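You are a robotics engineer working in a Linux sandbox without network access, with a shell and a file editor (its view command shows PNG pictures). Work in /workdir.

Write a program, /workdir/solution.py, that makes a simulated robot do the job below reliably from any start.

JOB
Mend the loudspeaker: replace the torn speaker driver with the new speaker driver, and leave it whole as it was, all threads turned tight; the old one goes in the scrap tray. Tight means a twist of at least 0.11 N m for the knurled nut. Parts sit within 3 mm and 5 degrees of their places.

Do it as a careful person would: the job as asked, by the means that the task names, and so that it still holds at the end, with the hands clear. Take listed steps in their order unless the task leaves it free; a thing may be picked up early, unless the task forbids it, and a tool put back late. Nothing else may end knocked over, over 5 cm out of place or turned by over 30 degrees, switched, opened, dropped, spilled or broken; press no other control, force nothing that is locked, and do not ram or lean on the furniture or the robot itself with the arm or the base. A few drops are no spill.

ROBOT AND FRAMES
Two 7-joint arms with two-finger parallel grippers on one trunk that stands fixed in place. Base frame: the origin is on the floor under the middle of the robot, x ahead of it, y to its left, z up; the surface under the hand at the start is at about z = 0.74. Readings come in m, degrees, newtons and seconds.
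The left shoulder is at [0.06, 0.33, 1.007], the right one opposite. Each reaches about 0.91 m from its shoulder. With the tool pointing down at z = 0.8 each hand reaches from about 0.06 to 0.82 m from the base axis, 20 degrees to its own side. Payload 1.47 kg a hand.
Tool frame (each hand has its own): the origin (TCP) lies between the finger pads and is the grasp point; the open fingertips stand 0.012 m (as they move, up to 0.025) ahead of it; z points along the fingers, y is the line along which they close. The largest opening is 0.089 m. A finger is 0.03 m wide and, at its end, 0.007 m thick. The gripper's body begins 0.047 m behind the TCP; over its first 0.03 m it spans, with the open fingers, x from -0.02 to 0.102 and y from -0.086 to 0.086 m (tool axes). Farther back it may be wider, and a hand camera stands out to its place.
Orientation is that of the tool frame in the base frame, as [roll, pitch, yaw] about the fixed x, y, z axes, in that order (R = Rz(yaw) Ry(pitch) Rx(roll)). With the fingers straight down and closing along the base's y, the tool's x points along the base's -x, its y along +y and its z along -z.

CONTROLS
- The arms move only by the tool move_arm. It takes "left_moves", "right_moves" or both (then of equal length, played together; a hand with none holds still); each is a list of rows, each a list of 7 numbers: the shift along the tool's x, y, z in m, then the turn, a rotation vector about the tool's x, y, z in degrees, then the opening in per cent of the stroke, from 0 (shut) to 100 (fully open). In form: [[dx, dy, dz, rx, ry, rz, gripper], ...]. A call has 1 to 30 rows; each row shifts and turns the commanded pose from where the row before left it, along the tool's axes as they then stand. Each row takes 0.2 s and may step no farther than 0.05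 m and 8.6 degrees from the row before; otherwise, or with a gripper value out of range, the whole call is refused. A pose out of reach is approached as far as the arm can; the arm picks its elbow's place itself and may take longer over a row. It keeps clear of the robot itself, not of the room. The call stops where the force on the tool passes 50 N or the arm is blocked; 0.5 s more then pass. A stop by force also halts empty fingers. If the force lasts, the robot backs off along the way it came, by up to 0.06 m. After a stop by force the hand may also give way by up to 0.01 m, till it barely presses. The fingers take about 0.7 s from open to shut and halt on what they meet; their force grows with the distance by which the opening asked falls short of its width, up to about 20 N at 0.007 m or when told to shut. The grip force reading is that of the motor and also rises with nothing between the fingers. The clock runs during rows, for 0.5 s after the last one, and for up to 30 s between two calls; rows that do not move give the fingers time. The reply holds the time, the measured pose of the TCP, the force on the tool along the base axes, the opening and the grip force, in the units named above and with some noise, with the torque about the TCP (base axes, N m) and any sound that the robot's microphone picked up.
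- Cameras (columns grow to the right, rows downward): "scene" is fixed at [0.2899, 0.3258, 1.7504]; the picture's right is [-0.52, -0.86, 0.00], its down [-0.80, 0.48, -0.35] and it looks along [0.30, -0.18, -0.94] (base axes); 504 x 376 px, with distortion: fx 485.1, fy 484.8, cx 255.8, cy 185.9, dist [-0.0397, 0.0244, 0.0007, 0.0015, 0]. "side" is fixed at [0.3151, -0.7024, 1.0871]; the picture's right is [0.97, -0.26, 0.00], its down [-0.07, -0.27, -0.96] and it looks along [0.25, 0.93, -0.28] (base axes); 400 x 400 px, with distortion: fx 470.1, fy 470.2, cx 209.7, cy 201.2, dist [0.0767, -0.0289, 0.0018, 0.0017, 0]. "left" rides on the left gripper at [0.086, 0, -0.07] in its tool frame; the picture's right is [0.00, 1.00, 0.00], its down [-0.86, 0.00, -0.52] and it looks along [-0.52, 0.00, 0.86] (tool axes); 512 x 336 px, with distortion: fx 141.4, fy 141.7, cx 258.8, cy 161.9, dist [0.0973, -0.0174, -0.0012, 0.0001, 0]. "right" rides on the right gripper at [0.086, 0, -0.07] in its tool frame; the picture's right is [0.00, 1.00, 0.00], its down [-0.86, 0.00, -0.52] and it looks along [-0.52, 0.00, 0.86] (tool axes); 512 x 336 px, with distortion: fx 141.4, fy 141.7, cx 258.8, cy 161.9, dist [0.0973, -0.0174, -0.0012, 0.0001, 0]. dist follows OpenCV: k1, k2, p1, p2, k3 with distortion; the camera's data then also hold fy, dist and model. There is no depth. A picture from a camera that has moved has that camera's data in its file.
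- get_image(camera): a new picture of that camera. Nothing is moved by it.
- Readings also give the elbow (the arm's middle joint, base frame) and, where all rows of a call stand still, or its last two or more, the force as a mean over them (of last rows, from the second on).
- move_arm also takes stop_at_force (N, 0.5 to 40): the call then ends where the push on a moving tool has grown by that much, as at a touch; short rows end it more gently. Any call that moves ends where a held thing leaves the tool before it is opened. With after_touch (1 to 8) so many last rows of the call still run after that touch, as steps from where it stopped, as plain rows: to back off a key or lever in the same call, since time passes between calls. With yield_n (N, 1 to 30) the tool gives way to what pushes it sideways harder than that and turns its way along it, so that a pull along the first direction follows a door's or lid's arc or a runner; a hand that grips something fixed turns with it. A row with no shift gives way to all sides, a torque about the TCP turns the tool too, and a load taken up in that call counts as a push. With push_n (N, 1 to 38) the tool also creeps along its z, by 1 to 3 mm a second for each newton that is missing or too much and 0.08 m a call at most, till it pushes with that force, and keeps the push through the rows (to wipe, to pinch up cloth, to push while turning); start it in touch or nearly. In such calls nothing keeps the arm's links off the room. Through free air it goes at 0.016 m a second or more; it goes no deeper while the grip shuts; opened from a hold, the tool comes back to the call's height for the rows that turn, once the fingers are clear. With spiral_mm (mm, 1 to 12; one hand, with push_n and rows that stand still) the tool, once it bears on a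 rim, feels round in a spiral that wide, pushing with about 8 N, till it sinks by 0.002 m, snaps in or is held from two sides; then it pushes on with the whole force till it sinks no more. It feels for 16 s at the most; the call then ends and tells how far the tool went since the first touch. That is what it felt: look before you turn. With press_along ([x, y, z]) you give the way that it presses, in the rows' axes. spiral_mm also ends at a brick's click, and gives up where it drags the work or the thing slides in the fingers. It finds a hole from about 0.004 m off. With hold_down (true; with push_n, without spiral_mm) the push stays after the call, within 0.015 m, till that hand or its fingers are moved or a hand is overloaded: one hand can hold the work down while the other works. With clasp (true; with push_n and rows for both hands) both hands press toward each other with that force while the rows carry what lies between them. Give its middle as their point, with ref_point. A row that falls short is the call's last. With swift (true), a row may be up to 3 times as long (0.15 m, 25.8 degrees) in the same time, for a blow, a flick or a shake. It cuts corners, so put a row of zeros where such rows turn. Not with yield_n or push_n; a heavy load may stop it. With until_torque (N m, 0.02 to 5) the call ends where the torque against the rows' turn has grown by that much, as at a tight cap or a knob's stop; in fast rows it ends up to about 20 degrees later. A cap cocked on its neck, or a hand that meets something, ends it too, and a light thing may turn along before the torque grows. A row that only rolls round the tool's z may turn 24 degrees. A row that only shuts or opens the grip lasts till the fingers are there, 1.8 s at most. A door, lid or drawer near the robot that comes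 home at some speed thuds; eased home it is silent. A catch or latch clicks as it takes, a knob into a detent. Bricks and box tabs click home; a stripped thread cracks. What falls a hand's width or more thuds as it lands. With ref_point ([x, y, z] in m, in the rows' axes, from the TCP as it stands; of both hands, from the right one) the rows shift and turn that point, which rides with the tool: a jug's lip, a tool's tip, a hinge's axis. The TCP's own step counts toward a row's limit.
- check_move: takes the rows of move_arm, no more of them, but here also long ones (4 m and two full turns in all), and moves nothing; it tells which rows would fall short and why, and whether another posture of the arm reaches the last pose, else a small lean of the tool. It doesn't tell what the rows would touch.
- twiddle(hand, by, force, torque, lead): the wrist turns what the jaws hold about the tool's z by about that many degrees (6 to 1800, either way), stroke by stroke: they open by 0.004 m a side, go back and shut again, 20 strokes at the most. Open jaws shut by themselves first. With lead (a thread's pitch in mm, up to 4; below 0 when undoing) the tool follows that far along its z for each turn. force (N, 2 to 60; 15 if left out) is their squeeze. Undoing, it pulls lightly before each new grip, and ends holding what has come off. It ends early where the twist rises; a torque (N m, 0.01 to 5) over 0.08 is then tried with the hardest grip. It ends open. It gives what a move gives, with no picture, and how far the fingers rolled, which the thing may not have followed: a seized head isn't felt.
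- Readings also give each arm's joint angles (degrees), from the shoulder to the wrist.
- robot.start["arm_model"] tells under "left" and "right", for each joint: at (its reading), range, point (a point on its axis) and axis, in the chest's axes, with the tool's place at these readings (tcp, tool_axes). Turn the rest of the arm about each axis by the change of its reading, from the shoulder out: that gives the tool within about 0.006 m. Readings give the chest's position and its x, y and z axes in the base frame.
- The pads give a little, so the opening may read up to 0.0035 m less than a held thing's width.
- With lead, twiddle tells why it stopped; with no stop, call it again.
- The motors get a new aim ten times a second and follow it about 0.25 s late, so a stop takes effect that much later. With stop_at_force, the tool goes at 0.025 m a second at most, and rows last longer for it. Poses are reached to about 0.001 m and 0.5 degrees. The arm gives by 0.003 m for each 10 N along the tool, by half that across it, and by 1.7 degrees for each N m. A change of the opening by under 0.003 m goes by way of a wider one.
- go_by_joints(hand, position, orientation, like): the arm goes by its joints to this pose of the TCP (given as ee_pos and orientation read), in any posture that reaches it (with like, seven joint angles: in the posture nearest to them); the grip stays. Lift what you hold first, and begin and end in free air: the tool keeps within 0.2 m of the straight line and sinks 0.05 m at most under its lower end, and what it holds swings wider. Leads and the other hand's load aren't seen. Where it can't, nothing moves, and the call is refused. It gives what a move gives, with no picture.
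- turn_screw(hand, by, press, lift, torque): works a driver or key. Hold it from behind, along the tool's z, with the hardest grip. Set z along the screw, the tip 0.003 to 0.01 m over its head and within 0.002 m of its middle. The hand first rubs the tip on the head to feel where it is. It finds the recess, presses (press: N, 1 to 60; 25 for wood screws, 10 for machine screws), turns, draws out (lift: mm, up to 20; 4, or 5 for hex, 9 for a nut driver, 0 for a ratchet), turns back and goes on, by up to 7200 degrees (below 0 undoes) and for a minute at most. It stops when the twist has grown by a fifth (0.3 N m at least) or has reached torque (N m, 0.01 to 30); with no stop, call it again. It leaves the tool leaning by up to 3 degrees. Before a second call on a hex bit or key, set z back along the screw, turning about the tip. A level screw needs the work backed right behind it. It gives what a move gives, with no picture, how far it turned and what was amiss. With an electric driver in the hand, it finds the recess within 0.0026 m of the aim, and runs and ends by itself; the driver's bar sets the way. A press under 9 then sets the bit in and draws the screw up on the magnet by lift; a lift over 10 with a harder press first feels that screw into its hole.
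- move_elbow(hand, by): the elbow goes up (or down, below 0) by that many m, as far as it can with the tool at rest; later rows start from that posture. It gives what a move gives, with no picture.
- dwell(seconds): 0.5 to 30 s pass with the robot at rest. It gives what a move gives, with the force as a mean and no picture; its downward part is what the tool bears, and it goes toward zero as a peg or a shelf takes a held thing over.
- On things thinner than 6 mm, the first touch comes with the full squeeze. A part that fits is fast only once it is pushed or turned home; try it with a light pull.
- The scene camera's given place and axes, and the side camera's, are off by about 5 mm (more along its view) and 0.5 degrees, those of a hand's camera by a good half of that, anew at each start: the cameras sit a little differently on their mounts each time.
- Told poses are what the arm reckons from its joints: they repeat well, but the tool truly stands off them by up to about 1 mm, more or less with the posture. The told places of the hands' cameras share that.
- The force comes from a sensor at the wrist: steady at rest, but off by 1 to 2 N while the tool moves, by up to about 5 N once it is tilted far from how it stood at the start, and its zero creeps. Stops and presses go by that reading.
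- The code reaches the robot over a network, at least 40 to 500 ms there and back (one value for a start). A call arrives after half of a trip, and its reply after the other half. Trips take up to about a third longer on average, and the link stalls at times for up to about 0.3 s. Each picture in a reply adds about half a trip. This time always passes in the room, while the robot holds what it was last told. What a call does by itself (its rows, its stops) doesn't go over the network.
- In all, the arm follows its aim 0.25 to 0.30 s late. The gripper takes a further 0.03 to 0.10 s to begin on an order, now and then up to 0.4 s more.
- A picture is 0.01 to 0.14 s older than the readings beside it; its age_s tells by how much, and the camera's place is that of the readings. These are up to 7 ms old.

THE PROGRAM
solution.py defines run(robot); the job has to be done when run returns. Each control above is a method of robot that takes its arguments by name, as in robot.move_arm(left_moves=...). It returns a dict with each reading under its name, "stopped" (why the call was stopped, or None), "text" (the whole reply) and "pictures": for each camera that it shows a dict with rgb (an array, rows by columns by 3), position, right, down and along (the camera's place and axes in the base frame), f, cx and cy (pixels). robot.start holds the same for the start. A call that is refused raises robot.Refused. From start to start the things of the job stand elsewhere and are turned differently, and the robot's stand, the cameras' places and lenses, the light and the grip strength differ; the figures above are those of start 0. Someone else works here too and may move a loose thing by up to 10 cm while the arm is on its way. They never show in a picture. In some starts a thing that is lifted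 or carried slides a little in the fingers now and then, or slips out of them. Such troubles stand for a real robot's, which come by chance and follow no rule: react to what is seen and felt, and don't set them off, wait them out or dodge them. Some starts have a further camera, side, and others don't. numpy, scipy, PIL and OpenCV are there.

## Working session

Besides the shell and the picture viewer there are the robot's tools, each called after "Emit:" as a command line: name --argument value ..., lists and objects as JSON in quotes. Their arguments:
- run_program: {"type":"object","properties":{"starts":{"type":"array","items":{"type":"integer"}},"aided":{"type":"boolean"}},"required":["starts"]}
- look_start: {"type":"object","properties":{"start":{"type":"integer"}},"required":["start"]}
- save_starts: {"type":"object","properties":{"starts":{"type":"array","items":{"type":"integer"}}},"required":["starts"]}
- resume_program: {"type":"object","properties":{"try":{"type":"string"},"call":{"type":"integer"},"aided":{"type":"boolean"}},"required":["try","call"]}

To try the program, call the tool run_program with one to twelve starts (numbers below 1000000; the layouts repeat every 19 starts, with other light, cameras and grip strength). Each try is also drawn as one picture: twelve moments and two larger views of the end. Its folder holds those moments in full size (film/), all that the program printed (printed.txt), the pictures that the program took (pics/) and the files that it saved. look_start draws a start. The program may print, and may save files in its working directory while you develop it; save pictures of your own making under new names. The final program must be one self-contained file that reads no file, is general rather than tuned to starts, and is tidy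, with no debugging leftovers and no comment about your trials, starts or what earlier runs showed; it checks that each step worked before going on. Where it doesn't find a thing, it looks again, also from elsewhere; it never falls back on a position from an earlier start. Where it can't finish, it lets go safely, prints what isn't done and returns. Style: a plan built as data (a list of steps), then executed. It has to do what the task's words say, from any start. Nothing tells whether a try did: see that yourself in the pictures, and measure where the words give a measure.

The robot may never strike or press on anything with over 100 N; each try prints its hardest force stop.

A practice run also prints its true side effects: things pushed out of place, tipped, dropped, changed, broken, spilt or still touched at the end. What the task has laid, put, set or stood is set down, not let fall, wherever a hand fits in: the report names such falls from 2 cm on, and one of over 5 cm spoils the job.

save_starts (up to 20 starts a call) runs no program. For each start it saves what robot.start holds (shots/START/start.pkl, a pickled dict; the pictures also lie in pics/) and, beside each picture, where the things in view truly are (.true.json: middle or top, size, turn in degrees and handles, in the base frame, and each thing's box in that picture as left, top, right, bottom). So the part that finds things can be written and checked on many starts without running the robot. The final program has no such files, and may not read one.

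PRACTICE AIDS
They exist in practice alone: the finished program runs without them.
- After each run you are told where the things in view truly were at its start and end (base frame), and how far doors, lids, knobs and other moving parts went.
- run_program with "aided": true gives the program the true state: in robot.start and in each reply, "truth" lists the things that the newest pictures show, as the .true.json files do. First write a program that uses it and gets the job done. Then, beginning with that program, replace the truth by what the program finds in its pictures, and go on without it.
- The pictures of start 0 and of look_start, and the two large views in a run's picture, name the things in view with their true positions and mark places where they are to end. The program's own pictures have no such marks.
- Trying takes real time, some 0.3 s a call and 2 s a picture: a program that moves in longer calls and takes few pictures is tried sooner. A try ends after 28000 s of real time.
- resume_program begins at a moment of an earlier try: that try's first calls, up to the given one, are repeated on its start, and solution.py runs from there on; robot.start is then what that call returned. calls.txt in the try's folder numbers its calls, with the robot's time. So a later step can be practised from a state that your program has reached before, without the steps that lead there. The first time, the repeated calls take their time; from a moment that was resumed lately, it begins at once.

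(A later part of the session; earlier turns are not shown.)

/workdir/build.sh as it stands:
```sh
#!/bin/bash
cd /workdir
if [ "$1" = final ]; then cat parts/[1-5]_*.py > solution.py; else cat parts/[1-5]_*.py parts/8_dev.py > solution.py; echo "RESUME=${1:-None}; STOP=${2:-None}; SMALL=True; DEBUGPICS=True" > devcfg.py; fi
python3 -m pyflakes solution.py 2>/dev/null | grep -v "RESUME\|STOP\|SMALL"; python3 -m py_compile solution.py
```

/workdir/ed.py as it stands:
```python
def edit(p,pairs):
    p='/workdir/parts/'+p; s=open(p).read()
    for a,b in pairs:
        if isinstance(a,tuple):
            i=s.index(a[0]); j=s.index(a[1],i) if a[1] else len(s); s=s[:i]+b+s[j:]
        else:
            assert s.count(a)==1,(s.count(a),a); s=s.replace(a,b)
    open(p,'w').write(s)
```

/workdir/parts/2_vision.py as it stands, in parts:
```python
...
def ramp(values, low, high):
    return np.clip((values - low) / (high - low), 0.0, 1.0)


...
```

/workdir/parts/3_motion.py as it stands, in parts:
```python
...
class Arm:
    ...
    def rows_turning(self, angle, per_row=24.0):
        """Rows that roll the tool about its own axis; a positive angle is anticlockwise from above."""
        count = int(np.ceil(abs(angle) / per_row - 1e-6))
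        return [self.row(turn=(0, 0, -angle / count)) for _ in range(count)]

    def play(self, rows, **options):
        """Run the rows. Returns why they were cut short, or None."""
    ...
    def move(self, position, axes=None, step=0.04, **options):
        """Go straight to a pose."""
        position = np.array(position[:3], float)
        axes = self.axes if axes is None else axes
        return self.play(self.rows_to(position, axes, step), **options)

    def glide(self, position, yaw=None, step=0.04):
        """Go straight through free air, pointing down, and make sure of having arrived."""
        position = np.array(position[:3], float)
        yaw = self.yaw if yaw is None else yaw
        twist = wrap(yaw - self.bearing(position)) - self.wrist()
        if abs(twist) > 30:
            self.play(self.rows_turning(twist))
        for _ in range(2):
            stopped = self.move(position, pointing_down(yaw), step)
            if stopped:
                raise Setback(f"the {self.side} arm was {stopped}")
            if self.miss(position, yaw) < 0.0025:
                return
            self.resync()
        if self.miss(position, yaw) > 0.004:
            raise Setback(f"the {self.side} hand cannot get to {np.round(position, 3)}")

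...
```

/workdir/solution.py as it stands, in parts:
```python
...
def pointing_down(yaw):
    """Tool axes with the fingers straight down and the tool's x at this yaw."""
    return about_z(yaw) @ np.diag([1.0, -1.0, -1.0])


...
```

```bash
cd /workdir && cat parts/2_vision.py
```

```text
# ------------------------------------------------------------------------------------ pictures

def ramp(values, low, high):
    return np.clip((values - low) / (high - low), 0.0, 1.0)


class View:
    """One picture with its camera. `mount` is the camera's own small shift and turn."""

    def __init__(self, picture, mount=None, tool=None, width=0.0):
        self.position = np.array(picture["position"], float)
        left, _, right = np.linalg.svd([picture["right"], picture["down"], picture["along"]])
        self.axes = left @ right
        self.focal = np.array([picture["f"], picture.get("fy", picture["f"])])
        self.centre = np.array([picture["cx"], picture["cy"]])
        self.lens = np.array(picture.get("dist", np.zeros(5)), float)
        self.mount = np.zeros(6) if mount is None else mount
        rgb = np.asarray(picture["rgb"], np.float32) + 4.0
        self.widest = min(4.5, 1.3 * np.sum((np.array(rgb.shape[1::-1]) / 2 / self.focal) ** 2))
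        self.clear = np.ones(rgb.shape[:2], np.float32)
        if tool is not None:
            self.hide_gripper(tool, width)
        self.maps = self.tints(rgb / self.mat_colour(rgb))

    def project(self, points, mount=None):
        mount = self.mount if mount is None else mount
        local = (np.asarray(points) - self.position) @ self.axes.T
        local = local + np.cross(mount[3:], local) + mount[:3]
        x, y = np.moveaxis(local[..., :2] / np.maximum(local[..., 2:], 1e-4), -1, 0)
        k1, k2, p1, p2, k3 = self.lens
        r2 = np.minimum(x * x + y * y, self.widest)
        gain = 1 + k1 * r2 + k2 * r2 ** 2 + k3 * r2 ** 3 + 2 * np.clip(p1 * y + p2 * x, -0.1, 0.1)
        return np.stack([x * gain + p2 * r2, y * gain + p1 * r2], -1) * self.focal + self.centre

    def hide_gripper(self, tool, width):
        position, axes = tool
        half = width / 2 - 0.001
        tip = 0.026 - 110 * max(0.0, width - 0.03) ** 3.2
        self.clear[int(self.project(position + axes @ (0.028, 0, -0.047))[1]) - 3:] = 0.0
        pad = [(half, tip), (half + 0.010, tip), (half, tip - 0.06), (half + 0.024, tip - 0.05)]
        link = [(half, tip - 0.06), (half + 0.024, tip - 0.05), (0.09, -0.06), (0.04, -0.06)]
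        for side in (-1, 1):
            for part in (pad, link):
                corners = np.array([(x, side * y, z) for x in (-0.015, 0.015) for y, z in part])
                self.hide(corners @ axes.T + position)

    def hide(self, corners):
        """Disregard the part of the picture that a solid with these corners covers."""
        outline = cv2.convexHull(np.clip(self.project(corners), -2000, 2000).astype(np.int32))
        cv2.fillConvexPoly(self.clear, outline, 0.0)
        cv2.polylines(self.clear, [outline], True, 0.0, 6)

    def mat_colour(self, rgb):
        """The colour of the grey work mat: the commonest pale grey at table height."""
        x, y = np.mgrid[0.25:0.85:0.005, -0.3:0.6:0.005]
        pixels = self.project(np.stack([x, y, np.full_like(x, TABLE)], -1))
        colours = self.sample(rgb, pixels)[self.sample(self.clear, pixels) > 0.99]
        if len(colours) < 200:
            colours = rgb[self.clear > 0.99]
        shares = colours / colours.mean(axis=1, keepdims=True)
        grey, near = np.ones(3), np.ones(len(colours), bool)
        for tolerance in (0.16, 0.09, 0.05):
            closer = np.abs(shares - grey).max(axis=1) < tolerance
            near = closer if closer.sum() > 20 else near
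            grey = np.median(shares[near], axis=0)
        return (grey * np.median(colours[near].mean(axis=1))).astype(np.float32)

    @staticmethod
    def tints(rgb):
        """Maps of the picture: three plain channels for edges, and how well each tint fits (0 to 1)."""
        red, green, blue = np.moveaxis(cv2.GaussianBlur(rgb, (0, 0), 0.7), -1, 0)
        light = (red + green + blue) / 3
        warm, ruddy = (red - blue) / (red + blue), (red - green) / (red + green)
        neutral = 1 - ramp(np.maximum(np.abs(warm), np.abs(ruddy)), 0.05, 0.13)
        yellowish = ramp((green - blue) / np.maximum(red - blue, 0.02), 0.10, 0.22)
        plain = rgb.mean(axis=2)
        ridges = plain / cv2.morphologyEx(cv2.GaussianBlur(plain, (0, 0), 0.5), cv2.MORPH_OPEN, np.ones((7, 7)))
        return {"light": plain, "thin line": neutral * cv2.dilate(ramp(ridges, 1.08, 1.3), np.ones((3, 3))), "warm": rgb[..., 0] - rgb[..., 2],
                "vivid": plain + 1.5 * np.maximum(np.ptp(rgb, axis=2) - 0.04, 0.0),
                "neutral": neutral,
                "wood": ramp(warm, 0.07, 0.18) * yellowish,
                "red": ramp(ruddy, 0.14, 0.26) * (1 - yellowish),
                "blue": ramp(-warm, 0.15, 0.32),
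                "dark": (1 - ramp(light, 0.55, 0.9)) * (1 - ramp(np.abs(warm), 0.2, 0.45)),
                "pale": neutral * ramp(light, 0.55, 0.85)}

    @staticmethod
    def sample(image, pixels):
        pixels = np.clip(pixels, -9999, 9999).astype(np.float32)
        return cv2.remap(image, pixels[..., 0], pixels[..., 1], cv2.INTER_LINEAR)

    def from_above(self, name, points, unseen):
        """A map's values at a grid of points, with `unseen` where the picture does not show them."""
        pixels = self.project(points)
        return np.where(self.sample(self.clear, pixels) > 0.99, self.sample(self.maps[name], pixels), unseen)


# ------------------------------------------------------------------------------ what things look like

# A patch is a set of points of a thing that show a tint, or that are darker than those `beside` them.
# An edge is a stretch of its outline, which runs from `bottom` to `top`, and across which a channel
# rises outward (1), falls (-1) or does either (0). A thing's foot is how far it reaches under its origin.
Patch = namedtuple("Patch", "tint height points beside", defaults=[None])
Edge = namedtuple("Edge", "points normals bottom top channel rise")
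Thing = namedtuple("Thing", "name size foot patches edges")
Fit = namedtuple("Fit", "place tilt share")


def box(x_low, x_high, half_width, spacing=0.003):
    """Points round a rectangle, with their outward normals."""
    def along(low, high):
        inset = min(0.003, (high - low) / 3)
        return np.linspace(low + inset, high - inset, max(2, int((high - low) / spacing)))
    rows = [(x, side * half_width, 0, side) for side in (-1, 1) for x in along(x_low, x_high)]
    rows += [(x, y, side, 0) for x, side in ((x_low, -1), (x_high, 1)) for y in along(-half_width, half_width)]
    return np.array(rows)[:, :2], np.array(rows)[:, 2:]


def oval(middle, half_length, half_width, count=48):
    """Points round an ellipse, with their outward normals."""
    angles = np.linspace(0, 2 * np.pi, count, endpoint=False)
    ring = np.stack([np.cos(angles), np.sin(angles)], -1)
    normals = ring / (half_length, half_width)
    return ring * (half_length, half_width) + middle, normals / np.linalg.norm(normals, axis=1)[:, None]


def line(x_low, x_high, y=0.0):
    return np.array([(x, y) for x in np.linspace(x_low, x_high, 9)])


# The cabinet's frame has its origin on the baffle, in the middle of the driver's seat; x points to the
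# tweeter. A driver's origin is under the middle of its plate, the grille's under the middle of its rim.
STUDS = np.array([(0.0622, 0.017), (-0.0627, -0.017), (0.0622, -0.017), (-0.0627, 0.017)])
STUD_HEIGHT, PLATE, MAGNET, GRILLE_HEIGHT, NUT_HEIGHT = 0.012, 0.003, 0.030, 0.026, 0.017

CABINET = Thing(
    "cabinet", (0.28, 0.11), BAFFLE - TABLE,
    [Patch("wood", 0.0, np.vstack([line(-0.09, 0.16, y) for y in (-0.0505, 0.0505)])),
     Patch("wood", 0.0, np.array([(x, y) for x in (-0.1035, 0.168) for y in (-0.04, -0.02, 0.02, 0.04)])),
     Patch("neutral", 0.0, box(-0.09, 0.156, 0.038, 0.02)[0]),
     Patch("light", 0.002, oval((0.132, 0), 0.019, 0.019, 10)[0],
           np.array([(0.133, 0), (0.156, -0.023), (0.156, 0.023), (0.109, -0.025), (0.109, 0.025)]))],
    [Edge(*box(-0.099, 0.1635, 0.0457), 0.0, 0.0, "warm", 1),
     Edge(*oval((0.132, 0), 0.0262, 0.0262), 0.0, 0.002, "light", 1)])
GRILLE = Thing(
    "grille", (0.19, 0.059), 0.0,
    [Patch("neutral", GRILLE_HEIGHT, np.vstack([line(-0.09, 0.09, y) for y in (-0.022, 0.022)])),
     *[Patch("light", GRILLE_HEIGHT, line(-0.08, 0.08, 0.021 * y), line(-0.08, 0.08, 0.042 * y)) for y in (-1, 1)],
     *[Patch("light", GRILLE_HEIGHT, line(-0.02, 0.02, 0.089 * x)[:, ::-1], line(-0.02, 0.02, 0.104 * x)[:, ::-1])
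       for x in (-1, 1)]],
    [Edge(*box(-0.0954, 0.0954, 0.0295), 0.0, GRILLE_HEIGHT, "vivid", 1)])
CLOSED_CABINET = CABINET._replace(edges=CABINET.edges + GRILLE.edges)
OPEN_CABINET = CABINET._replace(edges=CABINET.edges + [
    Edge(*box(0.080, 0.092, 0.026, 0.002), 0.0, 0.004, "light", 1),
    Edge(*box(-0.092, -0.080, 0.026, 0.002), 0.0, 0.004, "light", 1)])


def driver(name, cone_tint, cone_rise):
    cone = np.vstack([oval((0, 0), 0.025, 0.011, 12)[0], line(0.012, 0.028), line(-0.028, -0.012)])
    ears = np.vstack([line(0.052, 0.066, y) * (x, 1) for x in (-1, 1) for y in (-0.01, 0.01)])
    return Thing(
        name, (0.144, 0.052), MAGNET,
        [Patch(cone_tint, 0.011, cone), Patch("dark", 0.012, oval((0, 0), 0.040, 0.020, 20)[0]),
         Patch("pale", PLATE, ears)],
        [Edge(*oval((0, 0), 0.033, 0.017), 0.011, 0.011, "warm", cone_rise),
         Edge(*oval((0, 0), 0.044, 0.022), PLATE, 0.012, "light", 1),
         Edge(*box(-0.072, 0.072, 0.026), 0.0, PLATE, "light", 0)])


NEW_DRIVER, TORN_DRIVER = driver("new driver", "blue", 1), driver("torn driver", "wood", -1)

# A driver that has fallen. On its side, its origin is in the middle of the plate's upper edge;
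# face down, it is on top of the magnet.
ON_ITS_SIDE = Thing(
    "driver on its side", (0.144, 0.052), 0.050,
    [*[Patch("thin line", 0.0, line(0.012 * x, 0.068 * x)) for x in (-1, 1)],
     Patch("light", -0.008, np.vstack([line(-0.014, 0.014, y) for y in (-0.023, -0.007, 0.007, 0.023)]),
           np.vstack([line(0.05 * x, 0.09 * x, y) for x in (-1, 1) for y in (-0.023, 0.023)])),
     *[Patch("thin line", 0.0, line(0.082 * x, 0.10 * x), line(0.04 * x, 0.066 * x)) for x in (-1, 1)]],
    [Edge(*box(-0.072, 0.072, 0.0018, 0.0011), 0.0, 0.0, "light", -1)])
FACE_DOWN = Thing(
    "driver face down", (0.144, 0.052), 0.042,
    [Patch("dark", 0.0, oval((0, 0), 0.012, 0.012, 10)[0]),
     *[Patch("pale", -MAGNET, np.vstack([line(0.04 * x, 0.066 * x, y) for y in (-0.012, 0.012)])) for x in (-1, 1)],
     *[Patch("light", -0.01, line(-0.01, 0.01), line(0.03 * x, 0.05 * x)) for x in (-1, 1)],
     Patch("light", -0.005, line(-0.01, 0.01), np.vstack([line(-0.01, 0.01, y) for y in (-0.028, 0.028)]))],
    [Edge(*oval((0, 0), 0.018, 0.018), -0.012, 0.0, "light", 1),
     Edge(*box(-0.072, 0.072, 0.026), -MAGNET - PLATE, -MAGNET, "light", 0)])
SCRAP_TRAY = Thing(
    "scrap tray", (0.2, 0.13), 0.0,
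    [Patch("red", 0.028, box(-0.092, 0.092, 0.057, 0.02)[0]),
     Patch("red", 0.004, np.vstack([line(-0.07, 0.07, y) for y in (-0.042, 0.042)])),
     Patch("neutral", 0.02, box(-0.115, 0.115, 0.08, 0.02)[0])],
    [Edge(*box(-0.1, 0.1, 0.065), 0.0, 0.028, "warm", -1)])


# ---------------------------------------------------------------------------------- finding things

def grid(middle, half_x, half_y, step):
    x, y = np.meshgrid(np.arange(-half_x, half_x, step), np.arange(-half_y, half_y, step), indexing="ij")
    return np.stack([x + middle[0], y + middle[1], np.zeros_like(x)], -1)


def peaks(scores, apart, least, count):
    """The highest scores in a stack of grids that lie so many cells apart, each with its indices."""
    scores, found = scores.copy(), []
    while len(found) < count and scores.max() > least:
        *_, i, j = index = np.unravel_index(scores.argmax(), scores.shape)
        found.append((index, float(scores[index])))
        scores[..., max(0, i - apart):i + apart, max(0, j - apart):j + apart] = 0.0
    return found


def search(view, thing, height, near=None):
    """The few places, anywhere or near a given one, at which a thing's tints fit, each with how well (0 to 1)."""
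    if near is None:
        middle, half, step, yaws = (0.58, 0.12), (0.36, 0.56), 0.004, np.arange(-180, 180, 4)
    else:
        middle, half, step, yaws = near, (0.12, 0.12), 0.003, near[3] + np.arange(-88, 92, 4)
    margin = int(0.19 / step)
    points = grid(middle, half[0] + margin * step, half[1] + margin * step, step)
    rows, columns = points.shape[0] - 2 * margin, points.shape[1] - 2 * margin
    layers = [view.from_above(patch.tint, points + (0, 0, height + patch.height), np.float32(0.3))
              for patch in thing.patches]

    def mean(layer, spots, yaw):
        cells = margin + np.round(spots @ about_z(yaw)[:2, :2].T / step).astype(int)
        return sum(layer[i:i + rows, j:j + columns] for i, j in cells) / len(cells)

    scores = np.ones((len(yaws), rows, columns), np.float32)
    for score, yaw in zip(scores, yaws):
        for patch, layer in zip(thing.patches, layers):
            value = mean(layer, patch.points, yaw)
            if patch.beside is not None:
                ratio = value / (mean(layer, patch.beside, yaw) + 1e-6)
                value = 1.2 * np.sqrt(np.sqrt(np.maximum(0.0, 0.95 - ratio)))
            score *= value
    return [(np.array([*points[i + margin, j + margin, :2], height, yaws[k]]), score)
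            for (k, i, j), score in peaks(scores, int(0.03 / step), 0.25, 10)]


def trace(view, edge, origin, axes, span):
    """Look for an edge within `span` pixels of where a pose puts it.

    Returns the edge's points in view (in the thing's frame), the directions across it in the picture, the
    pixels where it was found, a weight that is zero where it was not, and which points are on the thing's ends.
    """
    camera = (view.position - origin) @ axes
    facing = np.sum((camera[:2] - edge.points) * edge.normals, axis=1) > 0
    local = np.column_stack([edge.points, np.where(facing, edge.bottom, edge.top)])
    sideways = 0.0005 * np.column_stack([edge.normals[:, 1], -edge.normals[:, 0], np.zeros(len(local))])
    pixels = view.project(local @ axes.T + origin)
    along = view.project((local + sideways) @ axes.T + origin) - pixels
    along /= np.linalg.norm(along, axis=1)[:, None] + 1e-9
    across = along[:, ::-1] * (1, -1)
    offsets = np.arange(-span - 1, span + 1.01, 0.5)
    strip = pixels[:, None] + offsets[None, :, None] * across[:, None]
    shown = view.sample(view.clear, strip).min(axis=1) > 0.99
    profile = sum(view.sample(view.maps[edge.channel], strip + k * along[:, None]) for k in (-1, 0, 1)) / 3
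    slope = profile[:, 4:] - profile[:, :-4] + profile[:, 3:-1] - profile[:, 1:-3]
    slope = slope * edge.rise if edge.rise else np.abs(slope)
    offsets = offsets[2:-2]
    peak = np.argmax(slope * (1 - 0.4 * (offsets / span) ** 2), axis=1)
    index = np.arange(len(peak))
    for _ in range(2):
        peak = np.clip(peak, 1, len(offsets) - 2)
        peak = peak + np.argmax([slope[index, peak + k] for k in (-1, 0, 1)], axis=0) - 1
    inner = np.clip(peak, 1, len(offsets) - 2)
    before, top, after = (slope[index, inner + k] for k in (-1, 0, 1))
    found = offsets[inner] + 0.25 * np.clip((after - before) / np.maximum(2 * top - before - after, 1e-6), -1, 1)
    weight = ramp(top, 0.05, 0.25) * (peak == inner)
    endwise = np.abs(edge.normals[:, 0]) > 0.7
    return [column[shown] for column in (local, across, pixels + found[:, None] * across, weight, endwise)]


FLAT = (0.02, 0.02, 1e-5, 1e-5, 1e-5, 0.2)
LEVEL = (0.02, 0.02, 0.002, 1e-5, 1e-5, 0.2)
ASKEW = (0.02, 0.02, 0.01, 0.2, 0.1, 0.2)
WIDE, VERY_WIDE = (9, 6, 4, 2.5, 2), (24, 16, 10, 6, 4, 2.5, 2)
MOUNT_PLAY = np.array([0.002] * 3 + [0.004] * 3)


def refine(views, thing, place, play=FLAT, spans=(6, 4, 2.5, 2), calibrate=False):
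    """Fit a thing's edges to the pictures, starting from a place.

    `play` is how far it may shift along and turn (radians) about its own axes. With `calibrate`, the
    mount of the camera that took the pictures is fitted too, and corrected.
    """
    scale = np.concatenate([play, MOUNT_PLAY]) if calibrate else np.array(play)
    values = np.concatenate([np.zeros(6), views[0].mount / MOUNT_PLAY])[:len(scale)]

    def pose(values):
        change = values[:6] * scale[:6]
        return from_place(place, change[:3]), about_z(place[3]) @ Rotation.from_rotvec(change[3:]).as_matrix()

    def misses(values):
        origin, axes = pose(values)
        mount = values[6:] * MOUNT_PLAY if calibrate else None
        return np.concatenate([np.sum((view.project(local @ axes.T + origin, mount) - found) * across, axis=1)
                               for view, (local, across, found, *_) in zip(views, traces)])

    for span in spans:
        traces = [[np.concatenate(column) for column in
                   zip(*(trace(view, edge, *pose(values), span) for edge in thing.edges))] for view in views]
        weights, endwise = (np.concatenate([columns[k] for columns in traces]) for k in (3, 4))
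        if np.count_nonzero(weights) < 12:
            return Fit(place, 0.0, 0.0)
        now = misses(values)
        slopes = np.column_stack([(misses(values + 0.01 * unit) - now) / 0.01 for unit in np.eye(len(values))])
        step = np.zeros(len(values))
        for softness in span * np.array([1.0, 0.5, 0.3, 0.2, 0.2, 0.2]):
            trust = weights / (1 + ((now + slopes @ step) / softness) ** 2) ** 2
            step = -np.linalg.solve(slopes.T @ (trust[:, None] * slopes) + np.eye(len(values)),
                                    slopes.T @ (trust * now) + values)
        values = values + step
        if calibrate:
            views[0].mount[:] = values[6:] * MOUNT_PLAY
    origin, axes = pose(values)
    good = (weights > 0.2) & (np.abs(misses(values)) < 0.8)
    share = sum(np.sum(good & group) / (np.sum(group) + 1) for group in (endwise, ~endwise)) / 2
    return Fit(np.append(origin, np.degrees(np.arctan2(axes[1, 0], axes[0, 0]))),
               np.degrees(np.arccos(min(1.0, axes[2, 2]))), share)


def refine_widely(view, thing, place, play):
    """The better of two fits: one that stays near the given place, and one that looks farther."""
    return max((refine([view], thing, place, play, spans) for spans in (WIDE, VERY_WIDE)), key=lambda fit: fit.share)


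def dark_dots(view, points, step):
    """For a level grid of points: how plainly the picture shows a nut's bore there (0 to 1), or NaN."""
    light = view.from_above("light", points, np.nan)
    size = 2 * int(0.0045 / step) + 1
    unseen = cv2.dilate(np.isnan(light).astype(np.uint8), np.ones((size, size), np.uint8)) > 0
    light = np.nan_to_num(light, nan=1.0).astype(np.float32)
    dot, smooth = (cv2.GaussianBlur(light, (0, 0), blur / step) for blur in (0.0010, 0.0006))
    ring = np.array([np.roll(smooth, tuple(shift), (0, 1))
                     for shift in np.round(oval((0, 0), 0.0045, 0.0045, 12)[0] / step).astype(int)])
    return np.where(unseen, np.nan, 1 - dot / np.sort(ring, axis=0)[1])


def find_bore(view, point, half):
    """The bore of a standing nut whose top is near a point, or None."""
    step = 0.0003
    points = grid(point, half + 0.006, half + 0.006, step) + (0, 0, point[2])
    contrast = np.nan_to_num(dark_dots(view, points, step))
    contrast[np.abs(points - point).max(axis=-1) > half] = 0.0
    if contrast.max() < 0.3:
        return None
    middle = points[np.unravel_index(contrast.argmax(), contrast.shape)]
    light = view.from_above("light", points, np.nan)
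    near = np.linalg.norm(points - middle, axis=-1) < 0.0036
    depth = np.maximum(0.0, (light[near].min() + np.percentile(light[near], 80)) / 2 - light[near]) + 1e-9
    return depth @ points[near] / depth.sum()


def standing_nuts(views, middle, half, heights):
    """The tops of the nuts that stand near a point: dark dots on which most pictures agree."""
    step = 0.0006
    points = grid(middle, half, half, step)
    contrast = np.array([[dark_dots(view, points + (0, 0, height), step) for height in heights] for view in views])
    scores = np.nansum(np.minimum(contrast, 0.6), axis=0) / np.maximum(np.isfinite(contrast).sum(axis=0), 3)
    return [points[i, j] + (0, 0, heights[k]) for (k, i, j), _ in peaks(scores, int(0.012 / step), 0.25, 8)]


def corners_of(thing, place):
    """Points that span a thing's outline."""
    return from_place(place, [(*point, height) for edge in thing.edges for point in edge.points
                              for height in (edge.bottom, edge.top)])


def outside(place, size, points):
    """How far points lie outside a thing's footprint; 0 inside it."""
    flat = np.asarray(points)[..., :2] - place[:2]
    return np.linalg.norm(np.maximum(np.abs(flat @ about_z(place[3])[:2, :2]) - np.divide(size, 2), 0), axis=-1)


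def mat_clearance(views, points, step, taken):
    """For a grid of points on the table: how far each is from the nearest spot that is not bare mat."""
    votes, seen = 0.0, 0.0
    for view in views:
        light, neutral = (view.from_above(name, points, np.nan) for name in ("light", "neutral"))
        steepness = (view.position[2] - TABLE) / np.linalg.norm(points - view.position, axis=-1)
        weight = np.isfinite(light) * steepness ** 4
        votes = votes + weight * ((neutral > 0.5) & (light > 0.55) & (light < 1.28))
        seen = seen + weight
    bare = (votes > 0.5 * seen + 0.01) & ~taken
    _, labels, stats, _ = cv2.connectedComponentsWithStats(
        cv2.morphologyEx(bare.astype(np.uint8), cv2.MORPH_OPEN, np.ones((3, 3), np.uint8)), connectivity=4)
    mat = labels == 1 + np.argmax(stats[1:, cv2.CC_STAT_AREA])
    return step * cv2.distanceTransform(np.pad(mat, 1).astype(np.uint8), cv2.DIST_L2, 5)[1:-1, 1:-1]
```

```bash
cd /workdir && python3 - <<'E'
from ed import edit
edit('3_motion.py',[("""        if abs(twist) > 30:
            self.play(self.rows_turning(twist))
        for _ in range(2):
            stopped = self.move(position, pointing_down(yaw), step)
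            if stopped:
""","""        stopped = abs(twist) > 30 and self.play(self.rows_turning(twist))
        for _ in range(2):
            stopped = stopped or self.move(position, pointing_down(yaw), step)
            if stopped:
""")])
edit('2_vision.py',[("""        return {"light": plain, "thin line": neutral * cv2.dilate(ramp(ridges, 1.08, 1.3), np.ones((3, 3))), "warm": rgb[..., 0] - rgb[..., 2],
""","""        return {"light": plain,
                "warm": rgb[..., 0] - rgb[..., 2],
"""),("""                "neutral": neutral,
""","""                "thin line": neutral * cv2.dilate(ramp(ridges, 1.08, 1.3), np.ones((3, 3))),
                "neutral": neutral,
""")])
E
./build.sh final; wc solution.py; awk 'length>120{print FILENAME": "FNR": "length}' solution.py; grep -n "open(\|pickle\|devcfg\|truth" solution.py; cp solution.py solution_v1.py; cp -r parts parts_bak6
```

```text
 1501  8286 72679 solution.py
```

Emit:
run_program --starts '[60,61,62,63,64,65,66,67,68,69,70,71]'

```text
start 60: the program ran to its end; ended at 1621 s after 884 calls; force stops 0; side effects: none; picture: runs/042_start60/film.png
truly, at the start (base frame, m): loudspeaker cabinet middle [0.616, 0.158, 0.783], turned -132.0 degrees; new speaker driver middle [0.771, 0.427, 0.761], turned 99.0 degrees; speaker grille middle [0.638, 0.182, 0.828], turned -132.0 degrees; speaker scrap top [0.617, -0.114, 0.744], turned -107.0 degrees; scrap tray middle [0.617, -0.114, 0.754], turned -107.0 degrees; spares tray middle [0.613, 0.468, 0.747], turned -96.0 degrees
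truly, at the end (base frame, m): loudspeaker cabinet middle [0.616, 0.158, 0.783], turned -132.0 degrees; new speaker driver middle [0.637, 0.181, 0.806], turned -132.0 degrees; speaker grille middle [0.637, 0.182, 0.828], turned -132.0 degrees; torn speaker driver middle [0.618, -0.122, 0.765], turned -107.0 degrees; speaker scrap top [0.617, -0.114, 0.744], turned -107.0 degrees
Setback while trying to take the grille off: the grille is not in the fingers.
Setback while trying to put nut 1 on: the nut does not go over its stud.
The loudspeaker is mended.

start 61: the program ran to its end; ended at 1303 s after 792 calls; force stops 0; side effects: none; picture: runs/042_start61/film.png
truly, at the start (base frame, m): loudspeaker cabinet middle [0.465, 0.17, 0.783], turned -112.0 degrees; new speaker driver middle [0.486, 0.511, 0.761], turned -107.0 degrees; speaker grille middle [0.477, 0.199, 0.828], turned -112.0 degrees; speaker scrap top [0.558, -0.128, 0.744], turned -84.0 degrees; scrap tray middle [0.558, -0.128, 0.754], turned -84.0 degrees
truly, at the end (base frame, m): loudspeaker cabinet middle [0.465, 0.17, 0.783], turned -112.0 degrees; new speaker driver middle [0.477, 0.2, 0.806], turned 68.0 degrees; speaker grille middle [0.477, 0.2, 0.828], turned -112.0 degrees; torn speaker driver middle [0.559, -0.129, 0.765], turned 95.0 degrees; speaker scrap top [0.558, -0.128, 0.744], turned -84.0 degrees
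Setback while trying to put the new driver in: the new driver is not in the fingers.
The loudspeaker is mended.

start 62: the program ran to its end; ended at 1263 s after 775 calls; force stops 0; side effects: none; picture: runs/042_start62/film.png
truly, at the start (base frame, m): loudspeaker cabinet middle [0.583, 0.189, 0.783], turned -102.0 degrees; new speaker driver middle [0.552, 0.443, 0.765], turned -76.0 degrees; speaker grille middle [0.59, 0.22, 0.828], turned -102.0 degrees; speaker scrap top [0.522, -0.099, 0.744], turned -129.0 degrees; spares tray middle [0.531, 0.489, 0.747], turned -85.0 degrees; scrap tray middle [0.522, -0.099, 0.754], turned -129.0 degrees; loudspeaker leaflet middle [0.825, 0.339, 0.873], turned -100.0 degrees; pilot bulb middle [0.6, 0.71, 0.765], turned -90.0 degrees
truly, at the end (base frame, m): loudspeaker cabinet middle [0.583, 0.19, 0.783], turned -102.0 degrees; new speaker driver middle [0.59, 0.221, 0.806], turned -102.0 degrees; speaker grille middle [0.59, 0.221, 0.828], turned -102.0 degrees; torn speaker driver middle [0.522, -0.1, 0.765], turned 51.0 degrees; speaker scrap top [0.522, -0.099, 0.744], turned -129.0 degrees; spares tray middle [0.531, 0.489, 0.747], turned -85.0 degrees
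The loudspeaker is mended.

start 63: the program ran to its end; ended at 1328 s after 790 calls; force stops 0; side effects: none; picture: runs/042_start63/film.png
truly, at the start (base frame, m): loudspeaker cabinet middle [0.659, 0.136, 0.783], turned -131.0 degrees; new speaker driver middle [0.633, 0.494, 0.765], turned -83.0 degrees; speaker grille middle [0.681, 0.16, 0.828], turned -131.0 degrees; speaker scrap top [0.693, -0.163, 0.744], turned -99.0 degrees; scrap tray middle [0.693, -0.163, 0.754], turned -99.0 degrees; spares tray middle [0.619, 0.463, 0.747], turned -108.0 degrees
truly, at the end (base frame, m): loudspeaker cabinet middle [0.658, 0.136, 0.783], turned -131.0 degrees; new speaker driver middle [0.68, 0.161, 0.806], turned -131.0 degrees; speaker grille middle [0.679, 0.161, 0.828], turned -131.0 degrees; torn speaker driver middle [0.694, -0.163, 0.765], turned 82.0 degrees; speaker scrap top [0.693, -0.163, 0.744], turned -99.0 degrees
The loudspeaker is mended.

start 64: the program ran to its end; ended at 1411 s after 874 calls; force stops 0; side effects: none; picture: runs/042_start64/film.png
truly, at the start (base frame, m): loudspeaker cabinet middle [0.55, 0.23, 0.783], turned -120.0 degrees; new speaker driver middle [0.753, 0.416, 0.761], turned 136.0 degrees; speaker grille middle [0.566, 0.257, 0.828], turned -120.0 degrees; speaker scrap top [0.698, -0.047, 0.744], turned -87.0 degrees; spares tray middle [0.661, 0.521, 0.747], turned -106.0 degrees; scrap tray middle [0.698, -0.047, 0.754], turned -87.0 degrees; pilot bulb middle [0.7, 0.71, 0.765], turned -90.0 degrees
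truly, at the end (base frame, m): loudspeaker cabinet middle [0.549, 0.229, 0.783], turned -120.0 degrees; new speaker driver middle [0.565, 0.258, 0.806], turned -120.0 degrees; speaker grille middle [0.565, 0.257, 0.828], turned -120.0 degrees; torn speaker driver middle [0.704, -0.061, 0.765], turned -86.0 degrees; speaker scrap top [0.698, -0.049, 0.744], turned -87.0 degrees
Setback while trying to put the torn driver in the scrap tray: the torn driver does not come to rest where it should.
The loudspeaker is mended.

start 65: the program ran to its end; ended at 1346 s after 765 calls; force stops 0; side effects: none; picture: runs/042_start65/film.png
truly, at the start (base frame, m): loudspeaker cabinet middle [0.587, 0.216, 0.783], turned -63.0 degrees; new speaker driver middle [0.587, 0.535, 0.765], turned -75.0 degrees; speaker grille middle [0.572, 0.244, 0.828], turned -63.0 degrees; speaker scrap top [0.601, -0.059, 0.744], turned -89.0 degrees; spares tray middle [0.621, 0.519, 0.747], turned -73.0 degrees; scrap tray middle [0.601, -0.059, 0.754], turned -89.0 degrees; pilot bulb middle [0.7, 0.71, 0.765], turned -90.0 degrees
truly, at the end (base frame, m): loudspeaker cabinet middle [0.584, 0.216, 0.783], turned -62.0 degrees; new speaker driver middle [0.569, 0.244, 0.806], turned 118.0 degrees; speaker grille middle [0.569, 0.244, 0.828], turned -62.0 degrees; torn speaker driver middle [0.602, -0.058, 0.765], turned -89.0 degrees; speaker scrap top [0.601, -0.059, 0.744], turned -89.0 degrees
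The loudspeaker is mended.

start 66: the program ran to its end; ended at 624 s after 346 calls; force stops 0; side effects: none; picture: runs/042_start66/film.png
truly, at the start (base frame, m): loudspeaker cabinet middle [0.54, 0.08, 0.783], turned -110.0 degrees; new speaker driver middle [0.606, 0.436, 0.765], turned -80.0 degrees; speaker grille middle [0.551, 0.11, 0.828], turned -110.0 degrees; speaker scrap top [0.597, -0.245, 0.744], turned -92.0 degrees; scrap tray middle [0.597, -0.245, 0.754], turned -92.0 degrees
truly, at the end (base frame, m): loudspeaker cabinet middle [0.54, 0.081, 0.783], turned -110.0 degrees; new speaker driver middle [0.606, 0.436, 0.765], turned -80.0 degrees; knurled nut middle [0.532, 0.17, 0.823], turned -115.0 degrees; knurled nut middle [0.606, 0.142, 0.823], turned -102.0 degrees; knurled nut middle [0.497, 0.078, 0.823], turned -86.0 degrees; knurled nut middle [0.572, 0.051, 0.823], turned -98.0 degrees; speaker grille middle [0.39, 0.22, 0.753], turned 80.0 degrees; torn speaker driver middle [0.364, 0.047, 0.762], turned -62.0 degrees; speaker scrap top [0.597, -0.245, 0.744], turned -92.0 degrees
Setback while trying to put the torn driver in the scrap tray: the torn driver does not come to rest where it should.
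Setback while trying to put the torn driver in the scrap tray: the torn driver does not come to rest where it should.
Setback while trying to put the torn driver in the scrap tray: the torn driver does not come to rest where it should.
Setback while trying to put the torn driver in the scrap tray: the torn driver does not come to rest where it should.
Setback while trying to put the torn driver in the scrap tray: the torn driver does not come to rest where it should.
Setback while trying to put the torn driver in the scrap tray: the torn driver does not come to rest where it should.
Not done: put the torn driver in the scrap tray; put the new driver in; square the new driver; put nut 1 on; screw nut 1 down; put nut 2 on; screw nut 2 down; put nut 3 on; screw nut 3 down; put nut 4 on; screw nut 4 down; turn nut 1 tight; turn nut 2 tight; turn nut 3 tight; turn nut 4 tight; put the grille back; take the hands away

start 67: the program ran to its end; ended at 1350 s after 818 calls; force stops 0; side effects: none; picture: runs/042_start67/film.png
truly, at the start (base frame, m): loudspeaker cabinet middle [0.628, 0.125, 0.783], turned -82.0 degrees; new speaker driver middle [0.486, 0.212, 0.761], turned -86.0 degrees; speaker grille middle [0.623, 0.157, 0.828], turned -82.0 degrees; speaker scrap top [0.574, -0.201, 0.744], turned -113.0 degrees; scrap tray middle [0.574, -0.201, 0.754], turned -113.0 degrees; spares tray middle [0.567, 0.416, 0.747], turned -118.0 degrees
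truly, at the end (base frame, m): loudspeaker cabinet middle [0.627, 0.126, 0.783], turned -82.0 degrees; new speaker driver middle [0.623, 0.158, 0.806], turned -82.0 degrees; speaker grille middle [0.623, 0.158, 0.828], turned -82.0 degrees; torn speaker driver middle [0.573, -0.202, 0.765], turned -113.0 degrees; speaker scrap top [0.574, -0.201, 0.744], turned -113.0 degrees
Setback while trying to put nut 1 on: the nut is not in the fingers.
The loudspeaker is mended.

start 68: the program ran to its end; ended at 1406 s after 824 calls; force stops 0; side effects: none; picture: runs/042_start68/film.png
truly, at the start (base frame, m): loudspeaker cabinet middle [0.672, 0.047, 0.783], turned -55.0 degrees; new speaker driver middle [0.743, 0.273, 0.761], turned 172.0 degrees; speaker grille middle [0.654, 0.074, 0.828], turned -55.0 degrees; speaker scrap top [0.636, -0.239, 0.744], turned -58.0 degrees; scrap tray middle [0.636, -0.239, 0.754], turned -58.0 degrees; spares tray middle [0.653, 0.342, 0.747], turned -106.0 degrees
truly, at the end (base frame, m): loudspeaker cabinet middle [0.671, 0.049, 0.783], turned -55.0 degrees; new speaker driver middle [0.652, 0.076, 0.806], turned 125.0 degrees; speaker grille middle [0.653, 0.075, 0.828], turned -55.0 degrees; torn speaker driver middle [0.635, -0.238, 0.765], turned -57.0 degrees; speaker scrap top [0.636, -0.239, 0.744], turned -58.0 degrees
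The loudspeaker is mended.

start 69: the program ran to its end; ended at 1365 s after 814 calls; force stops 0; side effects: none; picture: runs/042_start69/film.png
truly, at the start (base frame, m): loudspeaker cabinet middle [0.57, 0.087, 0.783], turned -100.0 degrees; new speaker driver middle [0.483, 0.42, 0.761], turned -38.0 degrees; speaker grille middle [0.576, 0.118, 0.828], turned -100.0 degrees; speaker scrap top [0.585, -0.19, 0.744], turned -103.0 degrees; scrap tray middle [0.585, -0.19, 0.754], turned -103.0 degrees
truly, at the end (base frame, m): loudspeaker cabinet middle [0.569, 0.088, 0.783], turned -100.0 degrees; new speaker driver middle [0.574, 0.119, 0.806], turned -100.0 degrees; speaker grille middle [0.574, 0.12, 0.828], turned -100.0 degrees; torn speaker driver middle [0.585, -0.189, 0.765], turned 77.0 degrees; speaker scrap top [0.585, -0.19, 0.744], turned -103.0 degrees
The loudspeaker is mended.

start 70: the program ran to its end; ended at 1324 s after 786 calls; force stops 0; side effects: none; picture: runs/042_start70/film.png
truly, at the start (base frame, m): loudspeaker cabinet middle [0.611, 0.114, 0.783], turned -110.0 degrees; new speaker driver middle [0.595, 0.455, 0.765], turned -21.0 degrees; speaker grille middle [0.622, 0.144, 0.828], turned -110.0 degrees; speaker scrap top [0.564, -0.222, 0.744], turned -104.0 degrees; scrap tray middle [0.564, -0.222, 0.754], turned -104.0 degrees
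truly, at the end (base frame, m): loudspeaker cabinet middle [0.611, 0.114, 0.783], turned -110.0 degrees; new speaker driver middle [0.622, 0.144, 0.806], turned 70.0 degrees; speaker grille middle [0.622, 0.144, 0.828], turned -110.0 degrees; torn speaker driver middle [0.565, -0.225, 0.765], turned -105.0 degrees; speaker scrap top [0.564, -0.222, 0.744], turned -104.0 degrees
The loudspeaker is mended.

start 71: the program ran to its end; ended at 1419 s after 757 calls; force stops 0; side effects: none; picture: runs/042_start71/film.png
truly, at the start (base frame, m): loudspeaker cabinet middle [0.558, 0.125, 0.783], turned -101.0 degrees; new speaker driver middle [0.65, 0.482, 0.765], turned 166.0 degrees; speaker grille middle [0.564, 0.156, 0.828], turned -101.0 degrees; speaker scrap top [0.602, -0.194, 0.744], turned -62.0 degrees; spares tray middle [0.642, 0.427, 0.747], turned -109.0 degrees; scrap tray middle [0.602, -0.194, 0.754], turned -62.0 degrees; pilot bulb middle [0.7, 0.61, 0.765], turned -90.0 degrees
truly, at the end (base frame, m): loudspeaker cabinet middle [0.557, 0.126, 0.783], turned -101.0 degrees; new speaker driver middle [0.563, 0.157, 0.806], turned 79.0 degrees; speaker grille middle [0.563, 0.157, 0.828], turned -101.0 degrees; torn speaker driver middle [0.6, -0.199, 0.765], turned 118.0 degrees; speaker scrap top [0.602, -0.194, 0.744], turned -62.0 degrees
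The loudspeaker is mended.
```

```bash
cd /workdir; ls runs/042_start66; tail -n +1 runs/042_start66/calls.txt | sed -n 225,300p | cut -c1-260
```

```text
calls.txt
film
film.png
pics
printed.txt
solution.py
225 403.9 s move_arm
226 407.0 s move_arm
227 411.3 s move_arm
228 414.4 s move_arm
229 419.0 s move_arm
230 422.1 s move_arm
231 426.4 s move_arm
232 429.5 s move_arm
233 433.9 s move_arm
234 437.0 s move_arm
235 441.3 s move_arm
236 444.4 s move_arm
237 448.7 s move_arm
238 451.9 s move_arm
239 453.2 s move_arm
240 454.1 s move_arm
241 455.4 s move_arm
242 456.4 s move_arm
243 460.7 s move_arm
244 463.9 s move_arm
245 465.3 s move_arm
246 466.2 s move_arm
247 467.5 s move_arm
248 468.8 s move_arm
249 469.8 s move_arm
250 471.1 s move_arm
251 472.4 s move_arm
252 474.5 s move_arm
253 475.6 s move_arm
254 478.7 s move_arm
255 479.9 s move_arm
256 480.8 s move_arm
257 482.1 s move_arm
258 483.0 s move_arm
259 484.3 s move_arm
260 486.2 s go_by_joints
261 487.1 s move_arm
262 487.3 s get_image
263 489.0 s move_arm
264 490.5 s move_arm
265 491.4 s move_arm
266 492.3 s move_arm
267 492.5 s get_image
268 493.6 s move_arm
269 494.7 s move_arm
270 497.4 s move_arm
271 499.7 s move_arm
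272 501.4 s move_arm
273 502.9 s move_arm
274 504.3 s move_arm
275 507.1 s move_arm
276 508.2 s move_arm
277 511.3 s move_arm
278 512.5 s move_arm
279 513.6 s move_arm
280 515.5 s move_arm
281 518.4 s go_by_joints
282 520.7 s go_by_joints
283 523.2 s move_arm
284 524.9 s move_arm
285 525.1 s get_image
286 526.4 s move_arm
287 527.5 s move_arm
288 529.3 s move_arm
289 530.2 s move_arm
290 530.4 s get_image
291 532.1 s move_arm
292 533.2 s move_arm
293 535.1 s move_arm
294 536.1 s move_arm
295 536.2 s get_image
296 537.3 s move_arm
297 540.5 s move_arm
298 542.3 s move_arm
299 543.9 s move_arm
300 545.2 s move_arm
```

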